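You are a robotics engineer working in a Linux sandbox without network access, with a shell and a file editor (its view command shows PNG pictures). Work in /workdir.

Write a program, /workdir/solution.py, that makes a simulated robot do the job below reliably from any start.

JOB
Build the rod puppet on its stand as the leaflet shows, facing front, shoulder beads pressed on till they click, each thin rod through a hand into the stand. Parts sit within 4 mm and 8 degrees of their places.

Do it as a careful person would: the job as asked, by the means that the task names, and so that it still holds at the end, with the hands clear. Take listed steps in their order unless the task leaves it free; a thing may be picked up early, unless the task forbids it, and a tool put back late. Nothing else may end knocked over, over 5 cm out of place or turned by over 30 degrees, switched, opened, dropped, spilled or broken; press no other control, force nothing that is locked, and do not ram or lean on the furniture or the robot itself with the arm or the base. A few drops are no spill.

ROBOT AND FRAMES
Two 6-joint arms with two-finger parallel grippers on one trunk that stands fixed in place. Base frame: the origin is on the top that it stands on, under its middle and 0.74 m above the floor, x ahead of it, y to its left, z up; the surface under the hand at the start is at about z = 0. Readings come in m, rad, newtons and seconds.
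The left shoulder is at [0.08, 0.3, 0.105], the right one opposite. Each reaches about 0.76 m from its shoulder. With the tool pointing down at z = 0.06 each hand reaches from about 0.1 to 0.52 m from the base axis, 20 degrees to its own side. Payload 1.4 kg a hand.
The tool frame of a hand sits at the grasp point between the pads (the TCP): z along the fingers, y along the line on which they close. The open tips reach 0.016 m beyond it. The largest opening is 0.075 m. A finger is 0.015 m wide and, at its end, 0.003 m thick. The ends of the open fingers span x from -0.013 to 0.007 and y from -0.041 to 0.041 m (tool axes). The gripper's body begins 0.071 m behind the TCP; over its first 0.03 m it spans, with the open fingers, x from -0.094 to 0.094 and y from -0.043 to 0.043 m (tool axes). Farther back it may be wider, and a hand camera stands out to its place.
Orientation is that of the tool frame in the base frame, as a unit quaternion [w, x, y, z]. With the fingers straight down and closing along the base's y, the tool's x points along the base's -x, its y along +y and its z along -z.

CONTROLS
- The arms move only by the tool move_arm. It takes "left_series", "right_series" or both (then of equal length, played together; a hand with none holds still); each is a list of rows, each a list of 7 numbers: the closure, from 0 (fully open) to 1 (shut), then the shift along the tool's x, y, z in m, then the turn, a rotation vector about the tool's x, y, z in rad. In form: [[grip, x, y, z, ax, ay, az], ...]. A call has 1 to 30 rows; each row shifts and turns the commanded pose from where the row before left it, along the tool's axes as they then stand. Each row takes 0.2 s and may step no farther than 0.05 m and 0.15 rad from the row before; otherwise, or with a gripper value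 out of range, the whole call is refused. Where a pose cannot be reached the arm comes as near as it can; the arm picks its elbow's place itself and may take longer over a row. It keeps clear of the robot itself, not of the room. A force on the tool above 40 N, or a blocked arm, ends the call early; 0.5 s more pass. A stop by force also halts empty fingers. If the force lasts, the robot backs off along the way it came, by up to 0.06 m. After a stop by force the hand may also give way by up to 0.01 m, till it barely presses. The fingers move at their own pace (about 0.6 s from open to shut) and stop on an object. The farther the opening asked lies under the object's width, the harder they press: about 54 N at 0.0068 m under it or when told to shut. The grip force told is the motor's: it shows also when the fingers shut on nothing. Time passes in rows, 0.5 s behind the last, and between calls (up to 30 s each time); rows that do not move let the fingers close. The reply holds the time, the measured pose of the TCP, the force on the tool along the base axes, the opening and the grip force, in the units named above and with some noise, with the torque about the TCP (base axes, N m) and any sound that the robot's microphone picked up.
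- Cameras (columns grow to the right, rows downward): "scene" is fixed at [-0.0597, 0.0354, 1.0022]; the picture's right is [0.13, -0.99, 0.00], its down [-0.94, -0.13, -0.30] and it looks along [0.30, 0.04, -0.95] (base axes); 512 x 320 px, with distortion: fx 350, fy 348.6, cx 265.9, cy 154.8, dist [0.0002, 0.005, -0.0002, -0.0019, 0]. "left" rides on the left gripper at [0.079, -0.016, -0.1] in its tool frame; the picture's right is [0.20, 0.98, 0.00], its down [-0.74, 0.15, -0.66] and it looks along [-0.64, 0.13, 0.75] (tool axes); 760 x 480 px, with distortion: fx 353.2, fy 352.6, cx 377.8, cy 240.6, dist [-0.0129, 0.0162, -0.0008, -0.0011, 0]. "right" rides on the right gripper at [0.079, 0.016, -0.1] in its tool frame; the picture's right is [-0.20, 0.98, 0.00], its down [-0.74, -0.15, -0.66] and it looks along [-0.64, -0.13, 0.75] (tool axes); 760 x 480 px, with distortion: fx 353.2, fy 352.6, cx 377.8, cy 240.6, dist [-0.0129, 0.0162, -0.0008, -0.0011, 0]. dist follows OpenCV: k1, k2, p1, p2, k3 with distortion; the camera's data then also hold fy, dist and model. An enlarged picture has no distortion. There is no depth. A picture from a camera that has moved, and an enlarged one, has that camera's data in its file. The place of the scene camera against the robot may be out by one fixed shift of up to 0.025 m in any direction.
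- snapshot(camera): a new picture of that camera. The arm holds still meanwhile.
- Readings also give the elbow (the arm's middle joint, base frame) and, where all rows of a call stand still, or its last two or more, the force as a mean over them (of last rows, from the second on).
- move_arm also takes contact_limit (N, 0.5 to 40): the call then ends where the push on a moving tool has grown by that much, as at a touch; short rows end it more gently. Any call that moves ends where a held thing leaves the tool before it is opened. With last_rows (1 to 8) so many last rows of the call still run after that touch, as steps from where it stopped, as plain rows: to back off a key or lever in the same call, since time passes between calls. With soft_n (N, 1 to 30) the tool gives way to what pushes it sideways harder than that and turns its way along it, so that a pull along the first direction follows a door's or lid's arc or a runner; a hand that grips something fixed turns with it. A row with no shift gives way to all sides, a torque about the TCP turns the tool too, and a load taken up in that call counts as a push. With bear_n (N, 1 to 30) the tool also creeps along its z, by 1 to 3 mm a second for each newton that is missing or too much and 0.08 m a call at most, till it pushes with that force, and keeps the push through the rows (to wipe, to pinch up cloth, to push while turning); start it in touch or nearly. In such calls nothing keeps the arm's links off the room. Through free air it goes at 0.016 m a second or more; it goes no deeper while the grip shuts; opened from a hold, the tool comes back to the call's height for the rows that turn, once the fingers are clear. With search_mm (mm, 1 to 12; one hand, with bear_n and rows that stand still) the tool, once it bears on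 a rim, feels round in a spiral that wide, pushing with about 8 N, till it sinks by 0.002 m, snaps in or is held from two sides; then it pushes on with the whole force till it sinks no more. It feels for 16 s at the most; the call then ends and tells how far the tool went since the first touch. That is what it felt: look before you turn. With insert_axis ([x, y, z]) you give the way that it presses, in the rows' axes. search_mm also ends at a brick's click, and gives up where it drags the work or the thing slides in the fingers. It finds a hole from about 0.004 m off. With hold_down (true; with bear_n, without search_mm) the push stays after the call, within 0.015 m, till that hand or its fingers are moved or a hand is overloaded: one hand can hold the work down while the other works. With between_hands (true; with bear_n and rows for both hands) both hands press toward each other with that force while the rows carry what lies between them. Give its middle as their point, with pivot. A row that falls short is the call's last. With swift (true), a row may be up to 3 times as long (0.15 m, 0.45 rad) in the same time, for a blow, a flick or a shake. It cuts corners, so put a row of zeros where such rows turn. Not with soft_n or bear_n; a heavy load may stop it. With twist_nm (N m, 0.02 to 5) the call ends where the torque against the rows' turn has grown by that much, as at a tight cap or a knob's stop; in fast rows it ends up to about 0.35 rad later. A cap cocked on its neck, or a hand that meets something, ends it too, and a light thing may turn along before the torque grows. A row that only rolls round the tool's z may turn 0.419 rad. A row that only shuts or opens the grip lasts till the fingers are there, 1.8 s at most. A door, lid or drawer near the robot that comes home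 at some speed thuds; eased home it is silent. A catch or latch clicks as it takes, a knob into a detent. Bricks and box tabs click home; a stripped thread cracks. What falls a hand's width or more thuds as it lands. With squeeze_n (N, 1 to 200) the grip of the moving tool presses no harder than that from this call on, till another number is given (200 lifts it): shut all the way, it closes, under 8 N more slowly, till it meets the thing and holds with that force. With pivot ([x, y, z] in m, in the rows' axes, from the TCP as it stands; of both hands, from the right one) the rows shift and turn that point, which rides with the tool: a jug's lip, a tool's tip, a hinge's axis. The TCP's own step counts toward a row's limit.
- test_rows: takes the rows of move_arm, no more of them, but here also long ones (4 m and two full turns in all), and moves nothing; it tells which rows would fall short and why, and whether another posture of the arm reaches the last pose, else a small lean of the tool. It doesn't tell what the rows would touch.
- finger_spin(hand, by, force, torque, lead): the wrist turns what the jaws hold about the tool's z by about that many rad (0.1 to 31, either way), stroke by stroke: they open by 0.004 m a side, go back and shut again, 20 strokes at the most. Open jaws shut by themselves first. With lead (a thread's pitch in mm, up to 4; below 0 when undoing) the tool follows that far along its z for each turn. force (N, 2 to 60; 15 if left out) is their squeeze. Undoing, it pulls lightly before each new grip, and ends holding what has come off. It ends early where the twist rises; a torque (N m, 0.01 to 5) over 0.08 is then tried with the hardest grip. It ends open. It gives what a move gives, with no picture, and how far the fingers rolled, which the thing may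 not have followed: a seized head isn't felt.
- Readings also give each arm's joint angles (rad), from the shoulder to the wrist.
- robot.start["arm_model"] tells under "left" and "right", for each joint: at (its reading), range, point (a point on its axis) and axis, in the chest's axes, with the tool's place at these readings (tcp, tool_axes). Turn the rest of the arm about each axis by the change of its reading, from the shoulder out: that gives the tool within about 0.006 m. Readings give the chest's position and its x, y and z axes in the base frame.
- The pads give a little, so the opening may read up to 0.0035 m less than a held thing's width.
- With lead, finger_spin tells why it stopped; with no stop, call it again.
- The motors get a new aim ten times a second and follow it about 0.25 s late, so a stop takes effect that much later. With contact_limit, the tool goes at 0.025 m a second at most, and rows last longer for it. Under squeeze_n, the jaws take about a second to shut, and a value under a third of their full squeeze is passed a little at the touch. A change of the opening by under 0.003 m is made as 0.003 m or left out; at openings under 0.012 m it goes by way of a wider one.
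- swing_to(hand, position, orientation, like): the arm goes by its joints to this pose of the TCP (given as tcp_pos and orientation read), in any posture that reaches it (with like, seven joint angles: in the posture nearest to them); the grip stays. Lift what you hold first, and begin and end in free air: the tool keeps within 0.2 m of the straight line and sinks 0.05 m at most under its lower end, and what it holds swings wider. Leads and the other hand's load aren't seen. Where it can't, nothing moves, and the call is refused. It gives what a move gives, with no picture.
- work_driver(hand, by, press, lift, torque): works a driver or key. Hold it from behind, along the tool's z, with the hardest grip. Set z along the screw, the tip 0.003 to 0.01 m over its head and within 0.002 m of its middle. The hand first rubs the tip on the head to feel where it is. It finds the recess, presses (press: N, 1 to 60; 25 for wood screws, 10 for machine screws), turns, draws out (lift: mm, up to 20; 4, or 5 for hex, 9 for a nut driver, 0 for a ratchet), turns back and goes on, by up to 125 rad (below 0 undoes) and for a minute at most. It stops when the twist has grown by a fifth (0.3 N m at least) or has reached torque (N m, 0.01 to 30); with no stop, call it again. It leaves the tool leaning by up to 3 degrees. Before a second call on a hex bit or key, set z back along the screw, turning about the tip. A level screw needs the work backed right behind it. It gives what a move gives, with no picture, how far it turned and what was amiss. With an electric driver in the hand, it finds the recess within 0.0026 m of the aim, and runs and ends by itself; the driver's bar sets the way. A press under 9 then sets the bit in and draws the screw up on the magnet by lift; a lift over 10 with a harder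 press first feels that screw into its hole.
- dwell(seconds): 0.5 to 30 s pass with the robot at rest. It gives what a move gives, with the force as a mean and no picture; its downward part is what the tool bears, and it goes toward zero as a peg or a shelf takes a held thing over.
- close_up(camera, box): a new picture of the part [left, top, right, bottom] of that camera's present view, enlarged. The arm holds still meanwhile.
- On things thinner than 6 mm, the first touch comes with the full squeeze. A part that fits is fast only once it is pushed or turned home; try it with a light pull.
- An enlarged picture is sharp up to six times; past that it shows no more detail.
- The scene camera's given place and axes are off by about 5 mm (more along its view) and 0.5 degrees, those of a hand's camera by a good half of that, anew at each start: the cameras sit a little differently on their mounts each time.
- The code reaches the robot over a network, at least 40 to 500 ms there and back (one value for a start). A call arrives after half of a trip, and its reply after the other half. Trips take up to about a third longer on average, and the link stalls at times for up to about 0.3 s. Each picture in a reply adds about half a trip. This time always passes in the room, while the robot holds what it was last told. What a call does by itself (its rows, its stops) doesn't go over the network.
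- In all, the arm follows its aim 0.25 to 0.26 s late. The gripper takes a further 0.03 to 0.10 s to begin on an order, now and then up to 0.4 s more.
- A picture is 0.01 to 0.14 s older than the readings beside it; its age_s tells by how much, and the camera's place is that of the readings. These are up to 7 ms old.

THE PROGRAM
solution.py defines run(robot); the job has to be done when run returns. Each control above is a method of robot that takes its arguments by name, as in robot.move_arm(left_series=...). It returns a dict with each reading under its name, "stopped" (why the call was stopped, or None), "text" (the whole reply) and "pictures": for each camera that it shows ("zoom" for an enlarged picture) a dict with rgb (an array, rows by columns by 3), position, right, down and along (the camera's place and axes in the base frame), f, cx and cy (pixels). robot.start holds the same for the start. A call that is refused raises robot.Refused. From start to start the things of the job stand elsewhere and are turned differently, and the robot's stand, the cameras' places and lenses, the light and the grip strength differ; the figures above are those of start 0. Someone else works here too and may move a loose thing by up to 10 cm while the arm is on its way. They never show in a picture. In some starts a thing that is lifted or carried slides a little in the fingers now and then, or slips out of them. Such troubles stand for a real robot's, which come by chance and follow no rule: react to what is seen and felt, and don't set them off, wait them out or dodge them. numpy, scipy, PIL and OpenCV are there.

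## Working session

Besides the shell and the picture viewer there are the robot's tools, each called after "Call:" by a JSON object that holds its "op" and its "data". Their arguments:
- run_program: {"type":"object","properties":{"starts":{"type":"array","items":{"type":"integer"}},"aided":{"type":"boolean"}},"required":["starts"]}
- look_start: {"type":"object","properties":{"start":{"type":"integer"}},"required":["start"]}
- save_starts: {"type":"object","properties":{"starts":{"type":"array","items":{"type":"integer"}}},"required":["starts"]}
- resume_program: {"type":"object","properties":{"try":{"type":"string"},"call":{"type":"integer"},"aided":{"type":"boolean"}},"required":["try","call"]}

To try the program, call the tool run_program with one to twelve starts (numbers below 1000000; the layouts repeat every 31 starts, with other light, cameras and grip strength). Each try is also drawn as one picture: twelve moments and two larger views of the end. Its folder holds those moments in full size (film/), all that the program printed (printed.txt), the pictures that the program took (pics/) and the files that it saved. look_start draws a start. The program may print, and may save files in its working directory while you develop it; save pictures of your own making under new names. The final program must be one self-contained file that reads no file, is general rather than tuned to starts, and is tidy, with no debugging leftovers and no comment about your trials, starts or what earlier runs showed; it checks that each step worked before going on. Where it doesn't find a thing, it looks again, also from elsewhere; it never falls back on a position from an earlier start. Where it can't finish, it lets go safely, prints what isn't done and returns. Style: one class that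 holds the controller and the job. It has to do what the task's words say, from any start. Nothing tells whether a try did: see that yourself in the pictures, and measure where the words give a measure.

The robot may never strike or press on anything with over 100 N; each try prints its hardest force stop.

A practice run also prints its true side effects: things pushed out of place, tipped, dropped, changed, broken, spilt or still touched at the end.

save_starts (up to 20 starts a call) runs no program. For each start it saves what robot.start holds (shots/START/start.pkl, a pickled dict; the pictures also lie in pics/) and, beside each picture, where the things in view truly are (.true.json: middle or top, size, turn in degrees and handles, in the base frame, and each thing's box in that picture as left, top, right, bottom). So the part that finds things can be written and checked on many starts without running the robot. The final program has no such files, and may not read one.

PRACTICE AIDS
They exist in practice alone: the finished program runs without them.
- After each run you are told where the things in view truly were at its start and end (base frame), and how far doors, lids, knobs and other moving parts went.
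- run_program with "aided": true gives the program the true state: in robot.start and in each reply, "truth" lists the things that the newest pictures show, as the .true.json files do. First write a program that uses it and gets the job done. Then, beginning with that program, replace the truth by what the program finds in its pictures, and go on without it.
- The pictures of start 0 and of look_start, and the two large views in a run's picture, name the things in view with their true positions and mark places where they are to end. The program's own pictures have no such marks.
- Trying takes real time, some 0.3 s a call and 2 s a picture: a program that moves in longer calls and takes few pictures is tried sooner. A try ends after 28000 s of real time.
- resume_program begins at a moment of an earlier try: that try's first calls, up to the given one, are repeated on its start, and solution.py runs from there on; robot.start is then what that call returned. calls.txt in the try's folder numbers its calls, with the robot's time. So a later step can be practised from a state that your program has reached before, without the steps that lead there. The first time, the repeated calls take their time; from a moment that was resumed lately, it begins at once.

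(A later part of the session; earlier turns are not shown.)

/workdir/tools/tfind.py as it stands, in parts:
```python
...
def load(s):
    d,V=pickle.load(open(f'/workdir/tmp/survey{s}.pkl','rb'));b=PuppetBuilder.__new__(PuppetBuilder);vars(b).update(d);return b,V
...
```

```bash
cd /workdir && cat > tools/tr.py <<'E'
"tr.py run from to words... : truth track"
import pickle,sys,numpy as np
T=pickle.load(open(f'/workdir/runs/{sys.argv[1]}/truths.pkl','rb'));last=None
for c,n,L in T:
    if int(sys.argv[2])<=c<=int(sys.argv[3]):
        s=' '.join('%s(%d %d %d y%d t%d)'%(w[:4],*np.round(np.array(t['centre'])*1000),t['yaw'],t['tilt']) for w in sys.argv[4:] for t in L if w in t['name'])
        if s!=last: print(c,n[:4],s)
        last=s
E
python tools/tr.py 019_start10 424 440 bead torso; python tools/tr.py 019_start10 383 391 bead torso;  python tools/tr.py 019_start8 498 528 bead torso
```

```text
424 move bead(336 -81 184 y-66 t0) bead(354 -25 171 y145 t0) tors(345 -53 145 y-108 t0)
425 move bead(336 -80 181 y-66 t1) bead(354 -25 171 y145 t0) tors(345 -53 145 y-108 t0)
426 move bead(336 -81 178 y-66 t0) bead(354 -25 171 y145 t0) tors(345 -53 145 y-108 t0)
427 move bead(337 -80 175 y-66 t1) bead(354 -25 171 y145 t0) tors(345 -53 145 y-108 t0)
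428 move bead(335 -82 171 y-66 t2) bead(354 -27 172 y144 t2) tors(345 -53 145 y-109 t2)
429 move bead(334 -82 171 y-66 t2) bead(354 -28 172 y143 t3) tors(345 -54 145 y-109 t3)
430 move bead(334 -83 170 y-66 t2) bead(353 -29 173 y143 t3) tors(344 -54 145 y-110 t3)
431 move bead(333 -83 169 y-66 t2) bead(353 -29 173 y142 t3) tors(344 -55 145 y-110 t3)
432 move bead(333 -83 169 y-66 t2) bead(353 -29 173 y142 t3) tors(344 -55 145 y-111 t3)
433 move bead(333 -83 169 y-66 t2) bead(353 -30 173 y142 t4) tors(344 -55 145 y-111 t4)
434 move bead(333 -84 169 y-66 t2) bead(353 -30 173 y142 t4) tors(344 -55 145 y-111 t4)
435 move bead(332 -84 169 y-66 t1) bead(353 -31 173 y141 t4) tors(343 -56 145 y-111 t4)
436 move bead(331 -85 168 y-66 t0) bead(352 -31 173 y141 t5) tors(343 -56 145 y-112 t5)
437 move bead(334 -82 170 y-66 t2) bead(355 -28 172 y141 t2) tors(345 -54 145 y-112 t2)
438 move bead(335 -80 171 y-66 t0) bead(356 -26 171 y141 t0) tors(345 -53 145 y-112 t0)
383 move bead(154 -428 8 y-98 t0) bead(355 -25 176 y144 t1) tors(346 -52 145 y-110 t0)
384 move bead(154 -428 8 y-98 t0) bead(355 -24 174 y144 t1) tors(346 -52 145 y-110 t0)
385 move bead(154 -428 8 y-98 t0) bead(354 -25 172 y144 t1) tors(345 -52 145 y-109 t1)
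386 move bead(154 -428 8 y-98 t0) bead(354 -24 171 y144 t1) tors(345 -52 145 y-109 t1)
387 move bead(154 -428 8 y-98 t0) bead(355 -24 171 y145 t1) tors(345 -52 145 y-108 t2)
388 move bead(154 -428 8 y-98 t0) bead(355 -24 170 y145 t1) tors(346 -52 145 y-108 t2)
389 move bead(154 -428 8 y-98 t0) bead(355 -23 170 y145 t1) tors(346 -52 145 y-108 t2)
390 move bead(154 -428 8 y-98 t0) bead(354 -25 171 y145 t0) tors(345 -53 145 y-108 t0)
498 move bead(373 25 183 y-143 t1) bead(386 82 171 y-99 t0) tors(380 53 145 y-104 t0)
499 move bead(373 26 178 y-143 t1) bead(386 82 171 y-99 t0) tors(380 53 145 y-104 t0)
500 move bead(373 26 174 y-143 t1) bead(386 82 171 y-99 t0) tors(380 53 145 y-103 t0)
501 move bead(372 24 171 y-143 t2) bead(386 80 172 y-100 t2) tors(379 52 145 y-104 t2)
502 move bead(371 23 170 y-143 t2) bead(386 78 173 y-101 t3) tors(379 51 145 y-106 t3)
503 move bead(370 22 170 y-143 t3) bead(387 77 173 y-102 t3) tors(379 51 145 y-106 t3)
504 move bead(370 22 169 y-143 t3) bead(387 77 173 y-102 t4) tors(379 50 145 y-107 t4)
505 move bead(370 22 169 y-143 t3) bead(387 76 173 y-103 t4) tors(379 50 145 y-107 t4)
506 move bead(370 21 169 y-143 t2) bead(387 76 173 y-103 t4) tors(379 50 145 y-108 t4)
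507 move bead(370 21 169 y-143 t2) bead(387 75 173 y-103 t4) tors(379 50 145 y-108 t4)
508 move bead(369 20 169 y-143 t2) bead(387 75 173 y-104 t4) tors(379 49 145 y-108 t4)
509 move bead(369 20 170 y-143 t2) bead(387 74 174 y-104 t4) tors(379 49 146 y-108 t4)
510 move bead(367 17 186 y-143 t5) bead(390 81 171 y-104 t0) tors(381 53 145 y-108 t0)
511 clos bead(366 17 186 y-143 t5) bead(390 81 171 y-104 t0) tors(381 53 145 y-108 t0)
513 move bead(370 28 196 y-124 t1) bead(390 81 171 y-104 t0) tors(381 53 145 y-108 t0)
516 move bead(370 27 190 y-124 t0) bead(390 81 171 y-104 t0) tors(381 53 145 y-108 t0)
517 clos bead(371 27 190 y-124 t0) bead(390 81 171 y-104 t0) tors(381 53 145 y-108 t0)
518 clos bead(371 28 190 y-124 t0) bead(390 81 171 y-104 t0) tors(381 53 145 y-108 t0)
519 move bead(370 26 183 y-123 t1) bead(390 81 171 y-104 t0) tors(381 53 145 y-108 t0)
520 move bead(371 26 183 y-123 t1) bead(390 81 171 y-104 t0) tors(381 53 145 y-108 t0)
521 move bead(372 27 179 y-123 t1) bead(390 81 171 y-104 t0) tors(381 53 145 y-108 t0)
522 move bead(371 26 176 y-123 t1) bead(390 81 171 y-104 t0) tors(381 53 145 y-109 t0)
523 move bead(371 26 173 y-123 t1) bead(390 80 171 y-105 t0) tors(381 53 145 y-110 t0)
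524 move bead(369 23 171 y-123 t1) bead(389 78 172 y-105 t2) tors(379 51 145 y-110 t2)
525 move bead(368 22 171 y-123 t1) bead(388 76 173 y-106 t3) tors(379 50 145 y-110 t3)
526 move bead(368 22 170 y-123 t2) bead(389 76 173 y-106 t4) tors(379 50 145 y-111 t4)
527 move bead(369 22 169 y-123 t2) bead(389 76 173 y-106 t3) tors(380 50 145 y-111 t3)
528 move bead(371 24 172 y-123 t1) bead(391 79 172 y-106 t0) tors(381 51 145 y-110 t0)
```

```bash
cd /workdir; ls; wc -l src/*.py tools/*; ls runs | tail -15; df -h /workdir | tail -1
```

```text
pics
runs
shots
solution.py
src
start0
tmp
tools
    278 src/a_geometry.py
    128 src/b_parts.py
    209 src/c_fitting.py
    112 src/d_table.py
    101 src/e_finding.py
    134 src/f_arm.py
    145 src/g_planning.py
    122 src/h_choosing.py
    954 src/k_job.py
      0 tools/__pycache__
      6 tools/build.sh
     12 tools/col.py
     10 tools/cover.py
    109 tools/dev.py
      6 tools/ds.py
     44 tools/dv.py
      9 tools/ed.py
     11 tools/errm.py
     15 tools/fits.py
      4 tools/ga.py
     27 tools/judge.py
      3 tools/lg.sh
     58 tools/lib.py
     61 tools/loc.py
     12 tools/mont.py
     54 tools/pfit.py
     55 tools/pfit2.py
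     26 tools/prep.py
     14 tools/pv.py
     33 tools/ref.py
     27 tools/replay.py
     16 tools/shades.py
      3 tools/st.sh
     26 tools/tfind.py
     15 tools/tplan.py
     27 tools/tplan2.py
      8 tools/tr.py
     15 tools/zf.py
   2889 total
017_start6
018_start0
018_start1
019_start10
019_start11
019_start12
019_start13
019_start14
019_start2
019_start34
019_start4
019_start6
019_start7
019_start8
019_start9
/dev/vda        252G  9.3G   72G  12% /wc: tools/__pycache__: Is a directory
```

```bash
cd /workdir; sed -n 1,420p src/k_job.py
```

```text
# ---------------------------------------------------------------- the job

# High postures of the left arm, close to its base, from which its camera overlooks the table.
LOOKOUTS = np.array([(-0.38, -0.5, 1.7, 1.45, 0, 0), (-0.65, -0.3, 1.7, 1.4, 0.5, 1.8), (-0.7, -0.3, 1.6, 1.45, 0.1, 0.7),
                     (-0.2, -0.5, 1.7, 1.4, 0.3, -1.8), (-0.1, -0.5, 1.7, 1.4, -0.3, -1.9), (-0.4, -0.3, 1.5, 1.4, -0.4, -1.7),
                     (-0.7, -0.3, 1.6, 1.4, -0.3, -1.6)])
FOLDED = np.array([0, -0.6, 1.75, 1.45, 0, 0])
LOOSE_PARTS = ["skirt", "torso", "head", "crown", "sash", "collar", "first bead", "second bead"]
COLUMN = ("main rod", "skirt", "sash", "collar")
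DETOUR = 3


class Setback(Exception):
    """A step did not work as it should."""


class NoWay(Setback):
    """An arm cannot get where it should; it has not moved."""


class Missing(Setback):
    """A thing is not where it was taken to be."""

    def __init__(self, thing, trouble):
        super().__init__(f"the {thing.kind} {trouble}")
        self.thing = thing


def turned_to(frame, yaw):
    """A nearly upright frame, spun about its own axis to face this way."""
    return frame @ upright(0, 0, yaw - yaw_of(frame))


def spiral(count):
    """The count-th of some level offsets that spread out evenly from zero."""
    return np.sqrt(max(count, 0)) * np.array([np.cos(2.4 * count), np.sin(2.4 * count), 0])


def entry_height(name):
    """How far above its seat a part first meets the puppet."""
    return 108 if STEPS[name].kind == "thin rod" else STEPS[name].depth


class PuppetBuilder:
    def __init__(self, robot):
        self.robot = robot
        self.things, self.room, self.balance = {}, [Record(shape=MAST, pose=np.eye(4), berth=15)], {}
        self.chart, self.chance = np.zeros(MAP_SIZE, np.float32), np.random.default_rng(0)
        self.stored, self.built = {name for parts in HOLDERS.values() for name in parts}, []
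        self.arms = [Record(side=side, footing=np.eye(4), offsets=np.zeros(6), calibration=np.zeros(18), mount_spread=4,
                            sightings=[], closure=0.0, held=None, lost=True, hover=0, width=WIDEST, bias=np.zeros(6), shunned=[])
                     for side in SIDES]
        self.clicked = False
        self.take_readings(robot.start)
        for arm in self.arms:
            arm.lens = pinhole(robot.start["pictures"][arm.side])
            arm.mount = arm.given_mount = invert(arm.tool) @ arm.lens.pose
            arm.command, arm.lookouts = arm.joints, LOOKOUTS * np.where([1, 0, 0, 0, 1, 1], SIDES[arm.side], 1)
            arm.rest = arm.lookouts[0]
            arm.turret = Record(shape=TURRET, pose=shift(arm_base(arm.side) * [1, 1, 0]))
        self.scene = self.view_of("scene", robot.start["pictures"]["scene"])
        self.scene.error = 0.5

    # ------------------------------------------------------------ moving

    def take_readings(self, reply):
        for arm in self.arms:
            w, x, y, z = reply[arm.side + "_orientation"]
            tool = pose(Rotation.from_quat([x, y, z, w]).as_matrix(), 1000 * np.array(reply[arm.side + "_tcp_pos"]))
            arm.joints, arm.opening = solve_joints(arm.side, tool), 1000 * reply[arm.side + "_opening"]
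            self.correct(arm, np.zeros(3))
        self.clicked |= any(sound in reply["text"].partition("heard:")[2] for sound in ("snap", "click"))
        return reply

    def other(self, arm):
        return self.arms[arm is self.arms[0]]

    def play(self, arm, postures, slack=0.12):
        """Commands the postures in turn, each in as few rows as will do."""
        path = np.array([arm.command, *postures])
        tools = link_frames(arm.side, path)[3]
        steps = np.array([to_step(invert(a) @ b) for a, b in zip(tools, tools[1:])])
        splits = 1 + np.maximum(length(steps[:, :3]) / 48, length(steps[:, 3:]) / 0.145).astype(int)
        path = [joints for a, b, count in zip(path, path[1:], splits) for joints in np.linspace(a, b, count + 1)[1:]]
        for first in range(0, len(path), 30):
            part = np.array([arm.command, *path[first:first + 30]])
            tools = link_frames(arm.side, part)[3]
            rows = [[arm.closure, *(to_step(invert(a) @ b) / [1000, 1000, 1000, 1, 1, 1]).tolist()]
                    for a, b in zip(tools, tools[1:])]
            reply = self.take_readings(self.robot.move_arm(**{arm.side + "_series": rows}))
            arm.command = part[-1]
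            if reply["stopped"] or "out of reach" in reply["text"] or np.abs(arm.command - arm.joints).max() > slack:
                arm.command, arm.lost = arm.joints, True
                arm.shunned.append(arm.joints)
                raise Setback(f"the {arm.side} arm was stopped")

    def regain(self, arm, q):
        """Commands a posture close by outright. The rows build on the last command, which may have strayed."""
        tool, sign = link_frames(arm.side, q)[3], SIDES[arm.side]
        x, y, z, w = Rotation.from_matrix(tool[:3, :3]).as_quat()
        like = np.array([-sign * q[0], q[1], 0, q[2], q[3], sign * q[4] + np.pi / 2, -sign * q[5]])
        with contextlib.suppress(self.robot.Refused):
            self.take_readings(self.robot.swing_to(hand=arm.side, position=(tool[:3, 3] / 1000).tolist(),
                                                   orientation=[w, x, y, z], like=like.tolist()))
            arm.command, arm.lost, arm.bias = q, False, np.zeros(6)

    def sweep(self, arm, corners, stride=45):
        """Moves by the joints through the postures, easing in and out."""
        corners = np.array([arm.command, *corners])
        far = np.r_[0, np.cumsum(length(np.diff(corners, axis=0) * np.maximum(JOINT_LEVER, 330)))]
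        count = int(np.ceil(far[-1] / stride)) + 4
        paces = np.minimum(np.minimum(np.arange(count) + 1, count - np.arange(count)) / 4, 1)
        self.play(arm, [[np.interp(there, far, angles) for angles in corners.T]
                        for there in np.cumsum([*paces, 0]) / paces.sum() * far[-1]])
        arm.bias = 0.7 * arm.bias

    def glide(self, arm, tool, pace=5.0, learning=0.3):
        """Moves the tool on a straight line, leading each joint by the lag that its friction causes."""
        start, step = arm.joints, to_step(invert(arm.tool) @ tool)
        shares = np.linspace(0, 1, 2 + int(max(length(step[:3]), 150 * length(step[3:])) / pace))
        path = joints_for(arm, np.array([arm.tool @ from_step(step * share) for share in shares]))
        if joint_room(path).min() < min(-0.02, joint_room(start) - 0.005):
            raise NoWay(f"the {arm.side} arm does not reach that far")
        change = path[-1] - start
        path += np.outer(shares, sparing_change(arm, change, arm.grip[:3, 3] if arm.held else PAD) - change)
        lag, friction = joint_lags(arm, path[-1])
        speeds = np.diff(path, axis=0) * (np.ptp(path, axis=0) > 0.001)
        leads = lag + np.sign(speeds) * friction
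        commands = path[1:] + leads + 0.19 * np.clip(speeds, -0.02, 0.02)
        self.play(arm, [start + (lag + 3 * leads[0]) / 4, *commands, commands[-1]])
        arm.lost = True
        arm.bias = arm.bias + learning * np.clip(path[-1] - arm.joints, -0.008, 0.008) * (speeds[-1] != 0)

    def around(self, *left_out):
        return self.room + [thing for thing in self.things.values() if all(thing is not other for other in left_out)]

    def obstacles(self, arm, *left_out):
        other = self.other(arm)
        return self.around(arm.held, *left_out) + [other.turret] + arm_things(other, other.joints, other.opening)

    def travel(self, arm, goal, also=()):
        """Takes an arm to a posture by a way that keeps clear of everything."""
        things = self.obstacles(arm) + list(also)
        load = apply(arm.grip, thing_balls(arm.held)) if arm.held else ()
        way = find_way(arm.joints, goal, lambda joints, enough: arm_clearance(arm, joints, arm.opening, things, enough, load))
        if way is None:
            raise NoWay(f"the {arm.side} arm finds no clear way")
        if arm.lost:
            self.regain(arm, arm.joints + joint_lags(arm, arm.joints)[0] - arm.bias)
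        (lag, friction), arm.hover = joint_lags(arm, goal), 0
        self.sweep(arm, [*way[:-1], goal + lag + friction * np.tanh((goal - [arm.joints, *way][-2]) / 0.02)])
        arm.hover = arm.tool[2, 3]

    def withdraw(self, arm):
        """Draws a hand straight up to the height from which it went down."""
        low = arm.tool
        for rise in np.arange(arm.hover - low[2, 3], 5, -25)[::-1]:
            self.glide(arm, shift(rise * UP) @ low, learning=0)

    def park_both(self):
        """Takes both arms to their places of rest, whichever can go first."""
        for arm in self.arms + self.arms[:1]:
            with contextlib.suppress(NoWay):
                if np.abs(arm.joints - arm.rest).max() > 0.05:
                    self.travel(arm, arm.rest)

    def open_to(self, arm, opening):
        arm.closure = float(np.clip(1 - opening / WIDEST, 0, 1))
        self.play(arm, [arm.joints + joint_lags(arm, arm.joints)[0]] * 3)

    # ------------------------------------------------------------ seeing

    def view_of(self, camera, picture):
        view = pinhole(picture)
        view.camera, view.postures = camera, [(arm.joints, arm.opening) for arm in self.arms]
        view.balance = self.balance[camera] if camera in self.balance else table_colour([view])
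        return view

    def add_robot(self, view):
        """Notes in a view what the robot itself hides."""
        view.robot = self.room[:1]
        for arm, posture in zip(self.arms, view.postures):
            view.robot += arm_things(arm, *posture)
            if arm.side == view.camera:
                view.robot[-1].pose = view.pose @ invert(arm.mount)
        grid = pixel_grid(view, 8)
        hidden = hit_things(view.robot, view.pose[:3, 3], sight_lines(view, grid).reshape(-1, 3))[2] >= 0
        view.unhidden = 1 - hidden.reshape(grid.shape[:2]).astype(np.float32)
        return view

    def locate(self, arm, view):
        """Places a hand camera's view by the table's grain where that shows, else by the arm's joints."""
        view.pose = tool_at(arm, view.joints) @ arm.mount
        view.located = locate_view(view, self.chart, (8, 3) if len(arm.sightings) > 6 else (70, 10, 3))
        view.error = 0.3 if view.located else 1.2
        if view.located:
            view.sighting = Record(**{**vars(view), "rgb": None})
            arm.sightings.append(view.sighting)
            calibrate(arm)
            self.trim(arm, view)

    def trim(self, arm, view):
        """Takes out what is left of the tool's error near a located view, as far as that view can be trusted."""
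        tool = invert(arm.mount)[:3, 3]
        slopes = view.pose[:3, :3] @ np.c_[np.eye(3), np.cross(np.eye(3), tool).T]
        trust = np.linalg.inv(np.eye(3) + slopes @ view.doubt @ slopes.T / 0.4 ** 2)
        self.correct(arm, trust @ (apply(view.pose, tool) - tool_at(arm, view.joints)[:3, 3]))

    def correct(self, arm, error):
        """Notes that an arm, with its load, lies this far from where it was taken to be."""
        arm.footing = shift(error) @ arm.footing
        arm.tool = tool_at(arm, arm.joints)
        if arm.held:
            arm.held.pose = arm.tool @ arm.grip

    def snapshot(self, arm):
        view = self.view_of(arm.side, self.robot.snapshot(camera=arm.side)["pictures"][arm.side])
        view.joints = arm.joints
        self.locate(arm, view)
        return self.add_robot(view)

    def enlarge(self, view, pixel, zoom):
        half = np.array(view.size) / zoom / 2
        pixel = np.clip(pixel, half, view.size - half)
        reply = self.robot.close_up(camera=view.camera, box=[int(round(v)) for v in (*(pixel - half), *(pixel + half))])
        part = self.view_of(view.camera, reply["pictures"]["zoom"])
        part.pose, part.error = view.pose, view.error
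        return self.add_robot(part)

    def scan_table(self):
        """Enlarged views of the scene camera that together cover the table before the robot."""
        self.scene.rgb = self.robot.snapshot(camera="scene")["pictures"]["scene"]["rgb"]
        zoom = np.clip(1.2 * length(self.scene.pose[:3, 3] - (300, 0, 0)) / self.scene.f, 2, 6)
        grid = pixel_grid(self.scene, 2)
        near = (np.abs(on_level(self.scene, grid)[..., :2] - TABLE_MIDDLE) < TABLE_REACH).all(-1)
        pixels = grid[ndimage.binary_opening(near & (likeness(self.scene, grid, TABLE) > 0.3))]
        tile = 0.96 * np.array(self.scene.size) / zoom
        tiles, counts = np.unique((pixels - pixels.min(0)) // tile, axis=0, return_counts=True)
        return [self.enlarge(self.scene, pixels.min(0) + (index + 0.5) * tile, zoom)
                for index in tiles[counts * 4 > 0.06 * tile.prod()]]

    def level_scene(self):
        """Corrects the scene camera's tilt and height, so that the hands' views agree best with its map."""
        given = self.scene.pose
        sightings = [(s, s.pose, on_level(s, s.pixels), project(self.scene, s.places))
                     for arm in self.arms for s in arm.sightings]

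        def errors(change):
            tilt = rotation([change[0] / 1000, change[1] / 1000, 0])
            self.scene.pose, gaps = pose(tilt @ given[:3, :3], given[:3, 3] + change[2] * UP), [change / 10]
            for sighting, first, places, pixels in sightings:
                sighting.places = on_level(self.scene, pixels)
                sighting.pose = shift((sighting.places - places).mean(0)) @ first
                gaps.append(np.arcsinh(solve_view(sighting, sighting.pose, 30).ravel() / 0.4))
            return np.concatenate(gaps + [calibrate(arm) for arm in self.arms if arm.sightings])

        change = np.zeros(3)
        for _ in range(2):
            gaps = errors(change)
            change -= np.linalg.lstsq(np.array([errors(change + step) - gaps for step in 2 * np.eye(3)]).T / 2, gaps)[0]
        errors(change)

    def survey(self):
        """Raises both arms, maps the table and calibrates the arms against that map. Gives the views."""
        for arm in self.arms:
            self.sweep(arm, [arm.joints - [0, 0.6, 0, 0, 0, 0]])
            self.regain(arm, arm.joints)
            self.sweep(arm, arm.lookouts[:1])
        tiles, views = self.scan_table(), []
        self.balance["scene"] = table_colour(tiles)
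        for tile in tiles:
            tile.balance = self.balance["scene"]
            extend_map(self.chart, tile, 0.3)
        for arm in self.arms:
            seen = []
            for lookout in np.roll(arm.lookouts, -1, 0):
                self.sweep(arm, [lookout])
                seen.append(self.snapshot(arm))
            self.balance[arm.side] = table_colour(seen)
            mount = find_fingertips(seen, arm.given_mount, arm.opening)
            if mount is not None:
                arm.given_mount, arm.mount_spread = mount, 0.1
            views += [(arm, view) for view in seen]
        self.level_scene()
        self.chart[:] = 0
        for tile in tiles:
            tile.pose = self.scene.pose
            extend_map(self.chart, tile, 0.3)
        views.sort(key=lambda entry: -len(entry[1].pixels) * entry[1].located)
        for arm, view in 2 * views:
            view.balance = self.balance[arm.side]
            if view.located:
                arm.sightings = [s for s in arm.sightings if s is not view.sighting]
            self.locate(arm, view)
            if view.located:
                extend_map(self.chart, view, 0.6)
        if min(len(arm.sightings) for arm in self.arms) < 3:
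            raise Setback("a hand's camera does not find its place on the table")
        return [self.add_robot(view) for view in tiles + [view for _, view in views]]

    def outlook(self, camera, postures, point, reach):
        """What an enlarged picture of a point's surroundings would be like, with the arms in these postures."""
        robot = [part for arm, joints in zip(self.arms, postures) for part in arm_things(arm, joints, arm.opening)]
        view = Record(**{**vars(self.scene), "robot": robot})
        for arm, joints in zip(self.arms, postures):
            if arm.side == camera:
                vars(view).update(vars(arm.lens), camera=camera, error=1.2, pose=tool_at(arm, joints) @ arm.mount)
        zoom = np.clip(view.size[1] / (2 * reach) * length(point - view.pose[:3, 3]) / view.f, 1.5, 6)
        half = np.array(view.size) / zoom / 2
        pixel = np.clip(project(view, point), half, view.size - half)
        return Record(**{**vars(view), "f": view.f * zoom, "centre": (view.centre - pixel + half) * zoom,
                         "order": (view, pixel, zoom)})

    def observe(self, spots, reach, wanted, scouts, also=()):
        """Enlarged views that show some spots (thing, point, radius) well enough. The scouts may move to get them."""
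        others, views, known = self.around(), [], np.zeros((len(spots), 3, 3))
        point = np.mean([at for _, at, _ in spots], 0)

        def option(camera, joints=None):
            postures = [joints if arm.side == camera and joints is not None else arm.joints for arm in self.arms]
            view = self.outlook(camera, postures, point, reach)
            gain = np.array([edge_knowledge(thing, view, others, at, radius) for thing, at, radius in spots])
            return Record(camera=camera, joints=joints, order=view.order, gain=gain)

        def take(choice):
            views.append(self.enlarge(*choice.order))
            known[:] += choice.gain

        for choice in sorted(map(option, [*SIDES, "scene"]), key=lambda choice: vagueness(choice.gain)):
            if vagueness(known) > 0.6 * wanted and vagueness(known + choice.gain) < 0.88 * vagueness(known):
                take(choice)
        for _ in range(2):
            if vagueness(known) < wanted:
                break
            choices = []
            for arm in scouts:
                postures = viewpoints(arm, point, self.obstacles(arm) + list(also), 0.7, self.chance)
                choices += [(arm, option(arm.side, joints)) for joints in postures[:120:2 * len(scouts)]]
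            choices.sort(key=lambda entry: vagueness(known + entry[1].gain) + 0.01 * length(entry[1].joints - entry[0].joints))
            for arm, choice in choices[:4]:
                with contextlib.suppress(NoWay):
                    self.travel(arm, choice.joints)
                    take(option(arm.side))
                    break
        return views

    # ------------------------------------------------------------ finding

    def free_room(self, places):
        """How far places on the table lie from everything known, and from the border of the working area."""
        points = np.c_[np.reshape(places, (-1, 2)), np.full(len(places), 10)]
        things = self.around() + [arm.turret for arm in self.arms]
        gaps = np.min([gap_to_shape(thing.shape, apply(invert(thing.pose), points)) for thing in things], 0)
        if "stand" not in self.things:
            return np.minimum(gaps, 350 - length(points[:, :2] - TABLE_MIDDLE))
        local = apply(invert(self.things["stand"].pose), points)[:, :2]
        return np.minimum(gaps, np.minimum(local - WORK_LOW, WORK_HIGH - local).min(1))

    def find(self, name, views):
        """Looks for a thing on the table in the views and notes it. Gives the likeliest fit, good enough or not."""
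        kind, others, best = STEPS[name].kind if name in STEPS else name, self.around(), None
        enough = 0.22 if name in STEPS else 0.4
        frames = likely_poses(kind, np.eye(4), views, TABLE_MIDDLE, TABLE_REACH, 60)
        rooms = self.free_room([frame[:2, 3] for frame in frames])
        for frame in [frame for frame, room in zip(frames, rooms) if room > 5][:4 if name in STEPS else 10]:
            trial = try_pose(kind, frame, views, others, self.stored)
            best = trial if not best or trial.merit > best.merit else best
            if best.merit > enough + 0.12:
                break
        if best and best.merit > enough:
            self.things[name], parts = best, contents(best, self.stored)
            self.things.update(parts)
            fit(list(parts.values()), best_views(views, middle_of(best), 6), self.around())
        return best

    def lay_out_room(self, views):
        """Finds the stand, notes what is fixed around it, and picks a place of rest for each arm."""
        for arm in self.arms:
            arm.turret.pose = arm.footing @ arm.turret.pose
        self.seek(["stand"], views)
        stand = self.things["stand"].pose
        self.room += [Record(shape=shape([], [solid]), pose=stand) for solid in SURROUNDINGS]
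        self.room.append(thing_at("leaflet", stand @ shift(LEAFLET_FOOT)))
        for arm in self.arms:
            postures = FOLDED + np.outer(np.linspace(-1.3, 1.3, 27), np.eye(6)[0])
            far = np.minimum(length(tool_at(arm, postures)[:, :2, 3] - stand[:2, 3]), 280)
            gaps = arm_clearance(arm, postures, WIDEST, self.room, 50)
            arm.rest = postures[np.argmax(far + 10 * gaps - 60 * np.abs(postures[:, 0]))]

    def explore(self, views, hunches):
        """New views, from high up, of the places of the hunches, or else of what the views so far show least."""
        points = np.array(list(itertools.product(range(0, 660, 30), range(-690, 700, 30), [10])), float)
        near = np.min([length(points - arm_base(side)) for side in SIDES], 0) < 560
        points = np.array(hunches) if hunches else points[near & (self.free_room(points[:, :2]) > 10)]
        others = self.around()

        def shown(view):
            lines = points - view.pose[:3, 3]
            free = hit_things(others + view.robot, view.pose[:3, 3], unit(lines))[0] > length(lines)
            return free * inside(view, project(view, points), 15) * np.minimum(view.f / length(lines), 1.2) ** 2

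        need = np.exp(-sum(map(shown, views), np.zeros(len(points))))
        tallest = 70 if "main rod" in self.things else 180
        unknown = [Record(shape=shape([], [box((130, 900), (-900, 900), (0, tallest), GREY)]), pose=np.eye(4))]
        choices = []
        for point in self.chance.choice(points, 6, p=need / need.sum()):
            arm = self.arms[int(point[1] < 0)]
            for joints in viewpoints(arm, point, self.obstacles(arm) + unknown, 3, self.chance)[:60:3]:
                view = self.outlook(arm.side, [joints if a is arm else a.joints for a in self.arms], point, 100).order[0]
                choices.append((need @ shown(view), arm, joints))
        for _, arm, joints in sorted(choices, key=lambda choice: -choice[0])[:5]:
            with contextlib.suppress(NoWay):
                self.travel(arm, joints, unknown)
                view = self.snapshot(arm)
                if view.located:
                    extend_map(self.chart, view, 0.6)
                return [view] + [self.enlarge(view, project(view, hunch), 2) for hunch in hunches]
        return []

    def seek(self, names, views):
```

```bash
cd /workdir; sed -n 420,720p src/k_job.py
```

```text
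    def seek(self, names, views):
        """Finds the things, looking closer and from elsewhere for as long as some are missing."""
        checked = []
        for turn in range(14):
            fits = {name: self.find(name, views) for name in names}
            names = [name for name in names if name not in self.things]
            if not names:
                return
            hunches = [middle_of(fits[name]) for name in names if fits[name] and fits[name].merit > 0.08]
            hunches = [hunch for hunch in hunches if turn % 3 < 2 and sum(length(hunch - c) < 20 for c in checked) < 2]
            checked += hunches[:1]
            views += self.explore(views, hunches[:1])
        raise Setback("not found: " + ", ".join(names))

    def face_torso(self, views):
        """Settles which side of the torso is its front."""
        torso = self.things["torso"]
        mark = chest_mark(torso, views, self.around())
        for _ in range(4):
            if abs(mark) > 1.2:
                break
            arm = self.arms[int(torso.pose[1, 3] < 0)]
            postures = viewpoints(arm, middle_of(torso), self.obstacles(arm), 1, self.chance)
            lines = (tool_at(arm, postures) @ arm.mount)[:, :3, 3] - middle_of(torso)
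            self.travel(arm, postures[np.argmax(np.minimum(np.abs(unit(lines) @ torso.pose[:3, 0]), 0.8))])
            view = self.snapshot(arm)
            view = self.enlarge(view, project(view, middle_of(torso)), 2.5)
            align(view, [torso], self.around())
            mark += chest_mark(torso, [view], self.around())
        if mark < 0:
            torso.pose = torso.pose @ upright(0, 0, np.pi)

    def forget(self, thing):
        """Strikes a thing from what is known. A holder and the parts in it go together."""
        names = {name for name, known in self.things.items() if known is thing}
        for holder, parts in HOLDERS.items():
            group = {holder} | self.stored & set(parts)
            names |= group if names & group else set()
        self.things = {name: known for name, known in self.things.items() if name not in names}
        self.built = [name for name in self.built if name not in names]

    def take_stock(self):
        """Looks whether the loose things are still where they were, and finds those that are not."""
        scene = self.add_robot(self.view_of("scene", self.robot.snapshot(camera="scene")["pictures"]["scene"]))
        scene.pose, scene.error = self.scene.pose, self.scene.error
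        names = [name for name in [*HOLDERS, *LOOSE_PARTS, *ROD_HOLES, *POSTS] if name not in [*self.stored, *self.built]]
        for thing in [self.things[name] for name in names if name in self.things]:
            if bare_share(thing, scene, self.around()) > 0.5:
                view, others = self.enlarge(scene, project(scene, middle_of(thing)), 3.5), self.around(thing)
                if bare_share(thing, view, others) > 0.5 and try_pose(thing.kind, thing.pose, [view], others).merit < 0.15:
                    self.forget(thing)
        missing = [name for name in names if name not in self.things]
        if missing:
            views = self.scan_table() + [self.snapshot(arm) for arm in self.arms]
            self.seek(missing, views)
            if "torso" in missing:
                self.face_torso(views)
            self.park_both()

    # ------------------------------------------------------------ planning

    def seat_of(self, name):
        """The pose in which a part sits when it is home."""
        step, stand = STEPS[name], self.things["stand"].pose
        frame, yaw = self.things[step.parent].pose @ shift(step.seat), yaw_of(stand)
        if name in HAND_HOLES:
            x, y, _ = apply(stand, HAND_HOLES[name]) - frame[:3, 3]
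            yaw = np.arctan2(y, x) - np.arctan2(HAND_RING[1] * np.sign(step.seat[1]), HAND_RING[0])
        return turned_to(frame, yaw)

    def fitting_strokes(self, arm, name, grips):
        """For each grip: the cost of fitting a part with it, the part's yaw, and how far above its seat to let go."""
        step, seat, others = STEPS[name], self.seat_of(name), self.obstacles(arm, self.things[name])
        turns = [0] if step.kind in ROUND else np.arange(-30, 61, 15) if name in POSTS else np.arange(-180, 180, 20)
        turns = np.radians(turns) * (np.sign(step.seat[1]) or 1)
        drops = np.array([0, 3, 6, 10, 16, 24] if step.depth > 80 else [0])
        options = [best_strokes(arm, step.kind, [seat @ upright(0, 0, turn, drop) for turn in turns], grips,
                                entry_height(name) + HOVER - drop, others) for drop in drops]
        extra = np.add.outer(0.4 * drops, 2.5 * (turns != 0) + 0.5 * np.abs(turns))
        costs = np.concatenate([option.costs for option in options]) + extra.reshape(-1, 1) + grips.cost
        poses = np.concatenate([option.poses for option in options])[costs.argmin(0), np.arange(len(grips))]
        return Record(costs=costs.min(0), drops=drops[costs.argmin(0) // len(turns)], yaws=list(map(yaw_of, poses)))

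    def table_strokes(self, arm, thing, frames, grips):
        return best_strokes(arm, thing.kind, frames, grips, approach_height(thing.kind), self.obstacles(arm, thing))

    def free_spots(self, thing):
        """Poses in which a thing could stand freely on the table, mostly within the reach of both arms."""
        places = self.chance.uniform((120, -450), (520, 450), (600, 2))
        spans = np.array([length(places - arm_base(side)[:2]) for side in SIDES])
        merit = np.minimum(self.free_room(places), 90) - 0.2 * np.maximum(spans.max(0) - 400, 0)
        merit[(self.free_room(places) < 50) | (spans.min(0) < 170)] = -np.inf
        spots = [thing.pose[:2, 3]] if thing.pose[2, 3] < 3 else []
        while len(spots) < 12 and np.isfinite(merit.max()):
            spots.append(places[merit.argmax()])
            merit[length(places - spots[-1]) < 60] = -np.inf
        yaws = [0] if thing.kind in ROUND else np.radians(np.arange(0, 360, 30))
        return np.array([upright(*spot, yaw) for spot in spots for yaw in yaws])

    def plan(self, name):
        """How to take a part: either to fit it, or to stand it where an arm can then take it for fitting."""
        thing, grips, plans = self.things[name], grips_of(STEPS[name].kind), []
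        takes = [self.table_strokes(arm, thing, [thing.pose], grips) for arm in self.arms]
        fits = [2 * self.fitting_strokes(arm, name, grips).costs for arm in self.arms]
        for arm, take, costs in zip(self.arms, takes, fits):
            k = np.argmin(take.costs[0] + costs)
            plans.append(Record(cost=take.costs[0, k] + costs[k], arm=arm, grip=grips[k], start=take.poses[0, k], spot=None))
        if min(plan.cost for plan in plans) > np.min(fits) + 3 + DETOUR and name in LOOSE_PARTS:
            spots = self.free_spots(thing)
            onward = np.full(len(spots), np.inf)
            for arm, costs in zip(self.arms, fits):
                good = np.argsort(costs)[:12]
                onward = np.minimum(onward, (self.table_strokes(arm, thing, spots, grips[good]).costs + costs[good]).min(1))
            spots, onward = spots[np.argsort(onward)[:24]], np.sort(onward)[:24]
            for arm, take in zip(self.arms, takes):
                good = np.argsort(take.costs[0] + grips.cost)[:8 if thing.kind in ROUND else 60]
                put = self.table_strokes(arm, thing, spots, grips[good])
                costs = take.costs[0, good] + grips.cost[good] + put.costs + onward[:, None] + DETOUR
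                m, k = np.unravel_index(costs.argmin(), costs.shape)
                plans.append(Record(cost=costs[m, k], arm=arm, grip=grips[good[k]], start=take.poses[0, good[k]],
                                    spot=put.poses[m, k]))
        plan = min(plans, key=lambda plan: plan.cost)
        if np.isinf(plan.cost):
            raise Setback(f"no arm can take the {name}")
        return plan

    def plan_turn(self, name):
        """How to take a fitted part, or a bead on it, so as to right it and turn it towards its proper heading."""
        part, seat, plans = self.things[name], self.seat_of(name), []
        angle = 0 if part.kind in ROUND else yaw_of(invert(part.pose) @ seat)
        seat = turned_to(seat, yaw_of(part.pose))
        beads = [n for n in self.built if STEPS[n].kind == "bead" and STEPS[n].parent == name]
        ways_round = [angle, angle - 2 * np.pi * np.sign(angle)][:1 + (abs(angle) > 2.4)]
        for arm, whole, handle in itertools.product(self.arms, ways_round, beads or [name]):
            thing, turns = self.things[handle], np.linspace(0, whole, 2 + int(abs(whole) / 0.3))
            moves = np.array([seat @ upright(0, 0, turn) @ invert(part.pose) for turn in turns])
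            grips, rise = grips_of(thing.kind), approach_height(thing.kind) + (part.pose - seat)[2, 3]
            strokes = best_strokes(arm, thing.kind, moves @ thing.pose, grips, rise, self.obstacles(arm, thing))
            shortfall = 4 * np.abs(whole - turns) + 3 * (turns != whole)
            costs = (np.maximum.accumulate(strokes.costs) + grips.cost + shortfall[:, None])[1:]
            m, k = np.unravel_index(costs.argmin(), costs.shape)
            start = invert(moves[0]) @ strokes.poses[0, k]
            plans.append(Record(cost=costs[m, k], arm=arm, handle=handle, grip=grips[k], start=start,
                                path=moves[1:m + 2] @ start, turn=turns[m + 1]))
        plan = min(plans, key=lambda plan: plan.cost)
        if np.isinf(plan.cost):
            raise Setback(f"no arm can turn the {name}")
        return plan

    # ------------------------------------------------------------ handling

    def inspect(self, arm, thing, spot, slide):
        """Sees, with the hand's own camera, exactly where a thing is that has a spot below the hand."""
        point = apply(thing.pose, spot)
        view = self.snapshot(arm)
        views = [self.enlarge(view, project(view, point), 1.8)]
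        if thing.pose[2, 3] < 3:
            thing.doubt = sliding_doubt(thing, slide, 2 * slide)
        else:
            thing.doubt = doubt_of((slide, slide, 0.5), (0.7, 0.7, 3), invert(thing.pose) @ pose(thing.pose[:3, :3], point))
        fit([thing], views, self.around())
        if thing.support * colour_match(thing, views, self.around()) < 0.15:
            raise Missing(thing, "is not where it was")

    def pick(self, name, plan):
        """Closes a hand on a part."""
        thing, arm, tool = self.things[name], plan.arm, plan.grip.tool
        thing.pose, pads = plan.start, apply(tool, PAD)
        arm.width = plan.grip.width
        self.open_to(arm, opening_for(arm.width))
        self.travel(arm, joints_for(arm, shift(approach_height(thing.kind) * UP) @ thing.pose @ tool))
        self.inspect(arm, thing, pads, 2.5)
        self.glide(arm, shift(0.7 * approach_height(thing.kind) * UP) @ thing.pose @ tool, 8)
        self.glide(arm, shift(8 * UP) @ thing.pose @ tool, 8)
        self.inspect(arm, thing, pads, 1)
        for allowed in (1.1, 1.1, 2, 2.5, 3):
            self.glide(arm, thing.pose @ tool, 3)
            if length((arm.tool - thing.pose @ tool)[:3, 3]) < allowed:
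                break
        else:
            arm.shunned.append(arm.joints)
            raise Setback(f"the {arm.side} hand does not get to the {name}")
        self.open_to(arm, 0)
        if not max(arm.width - 7, 2) < arm.opening < arm.width + 5:
            raise Missing(thing, "is not between the fingers")
        grip = invert(arm.tool) @ thing.pose @ shift(pads)
        squared = swing(grip[:3, 2], grip[:3, 2] * [1, 0, 1]) @ grip[:3, :3]
        arm.held = thing
        arm.grip = arm.first_grip = pose(squared, grip[:3, 3] * [1, 0, 1]) @ shift(-pads)

    def lift(self, arm):
        low = arm.tool
        for rise in (12, 24, approach_height(arm.held.kind)):
            self.glide(arm, shift(rise * UP) @ low, learning=0)
        self.check_grip(arm)

    def check_grip(self, arm):
        if arm.opening < max(arm.width - 12, 2):
            thing, arm.held = arm.held, None
            raise Missing(thing, "has slipped out of the fingers")

    def fit_held(self, arm, views, slide, partners=()):
        """Fits the held thing, and those it is to meet, to the views, allowing that it has slid in the fingers."""
        thing, movers, pads = arm.held, [*partners, arm.held], invert(arm.grip) @ shift(PAD)
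        thing.pose = arm.tool @ pose(arm.first_grip[:3, :3], PAD) @ shift(-pads[:3, 3])
        priors, results = [(mover.pose, mover.doubt) for mover in movers], []
        for slip, swivel, price in ((0, 1.5, 0), (3, 6, 0.05), (8, 15, 0.1)):
            for mover, prior in zip(movers, priors):
                mover.pose, mover.doubt = prior
            thing.doubt = (doubt_of((slide + slip, slide, slide + slip), (0.7, swivel, 0.7), pads)
                           + doubt_of(0, (0, 0, 3 + swivel)))
            fit(movers, views, self.around())
            results.append((thing.support - price, slip, [dict(vars(mover)) for mover in movers]))
            if results[-1][0] > (0.45 if slip else 0.75):
                break
        _, slid, states = max(results, key=lambda result: result[0])
        for mover, state in zip(movers, states):
            vars(mover).update(state)
        if thing.support < 0.2:
            raise Setback(f"the {thing.kind} is not seen in the hand")
        if slid:
            arm.first_grip = invert(arm.tool) @ thing.pose

    def look_at_load(self, arm):
        self.check_grip(arm)
        outlook = self.outlook(arm.side, [a.joints for a in self.arms], apply(arm.tool, PAD) - 15 * UP, 60)
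        self.fit_held(arm, [self.enlarge(*outlook.order)], 1.5)
        arm.grip = invert(arm.tool) @ arm.held.pose

    def carry(self, arm, frame, height, pace=5.0, learning=0.3):
        """Moves the held thing to a height on a frame's axis. Gives where its foot then is in that frame."""
        self.glide(arm, frame @ shift(height * UP) @ invert(arm.grip), pace, learning)
        self.check_grip(arm)
        return apply(invert(frame), arm.held.pose[:3, 3])

    def let_go(self, arm, rise):
        arm.held, low = None, arm.tool
        self.open_to(arm, opening_for(arm.width))
        self.glide(arm, shift(min(rise, 15) * UP) @ low)
        self.glide(arm, shift(rise * UP) @ low, 10)

    def stand_down(self, arm, spot):
        """Stands the held thing on the table."""
        thing, height = arm.held, approach_height(arm.held.kind)
        self.travel(arm, joints_for(arm, shift(height * UP) @ spot @ invert(arm.grip)))
        self.snapshot(arm)
        self.look_at_load(arm)
        self.carry(arm, spot, 6, 8)
        self.carry(arm, spot, -2, 2.5, 0)
        thing.pose = upright(*thing.pose[:2, 3], yaw_of(thing.pose))
        self.let_go(arm, height)
        self.inspect(arm, thing, thing.shape.middle, 2.5)

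    def note_heading(self, name, yaw):
        """Notes that a part sits in its place with this heading; what it bears has turned with it."""
        thing = self.things[name]
        change, thing.pose = yaw - yaw_of(thing.pose), turned_to(self.seat_of(name), yaw)
        for child in self.built:
            if STEPS[child].parent == name:
                self.note_heading(child, yaw_of(self.things[child].pose) + change)

    def try_fitted(self, name, views, frame, doubt):
        """A part of the puppet as the views show it near a pose, with its merit."""
        riders = [self.things[n] for n in self.built if STEPS[n].parent == name == "torso"]
        seen = thing_at("beaded torso" if len(riders) == 4 else STEPS[name].kind, frame, doubt)
        others = self.around(self.things[name], *riders)
        fit([seen], views, others)
        seen.merit = seen.support * colour_match(seen, views, others)
        return seen

    def line_up(self, name, views):
        """Shifts the views to suit the stand or a fitted part. Sees how far that part, and what bears it, has turned."""
        thing = self.things[name]
        if name in POSTS:
            self.line_up("torso", views)
        if name in STEPS and thing.kind not in ROUND:
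            for view in views:
                align(view, [self.things[n] for n in self.built if n in (*COLUMN, STEPS[name].parent)], self.around())
            seen = self.try_fitted(name, views, thing.pose, doubt_of((1, 1, 0.5), (1, 1, 10)))
            if seen.support > 0.3 and seen.doubt[5, 5] < 0.04 ** 2:
                self.note_heading(name, yaw_of(seen.pose))
        for view in views:
            align(view, [thing], self.around())

    def measure(self, arm, name, mouth, depth, wanted):
        """Sees the held thing against the mouth (a point of the named thing) that it is to enter. Gives the frame there."""
        parent, thing = self.things[name], arm.held
        path = joints_for(arm, np.array([shift(-down * UP) @ arm.tool for down in np.linspace(0, depth + HOVER, 4)]))
        swept = [part for joints in path[joint_room(path) > -0.5] for part in arm_things(arm, joints, WIDEST)]
        spots = [(parent, apply(parent.pose, mouth), 18), (thing, thing.pose[:3, 3], foot_radius(thing.kind) + 16)]
        views = self.observe(spots, 55, wanted, [self.other(arm)], swept)
        self.line_up(name, views)
        known = parent.pose
        try:
            parent.doubt = doubt_of(0.3, 0.1) if name == "stand" else doubt_of((1, 1, 0.4), (0.7, 0.7, 3), shift(mouth))
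            self.fit_held(arm, views, 3, [parent])
            seen = parent.pose @ shift(mouth)
        finally:
            parent.pose = known
        if parent.support < 0.2:
            raise Setback(f"the {name} is not seen")
```

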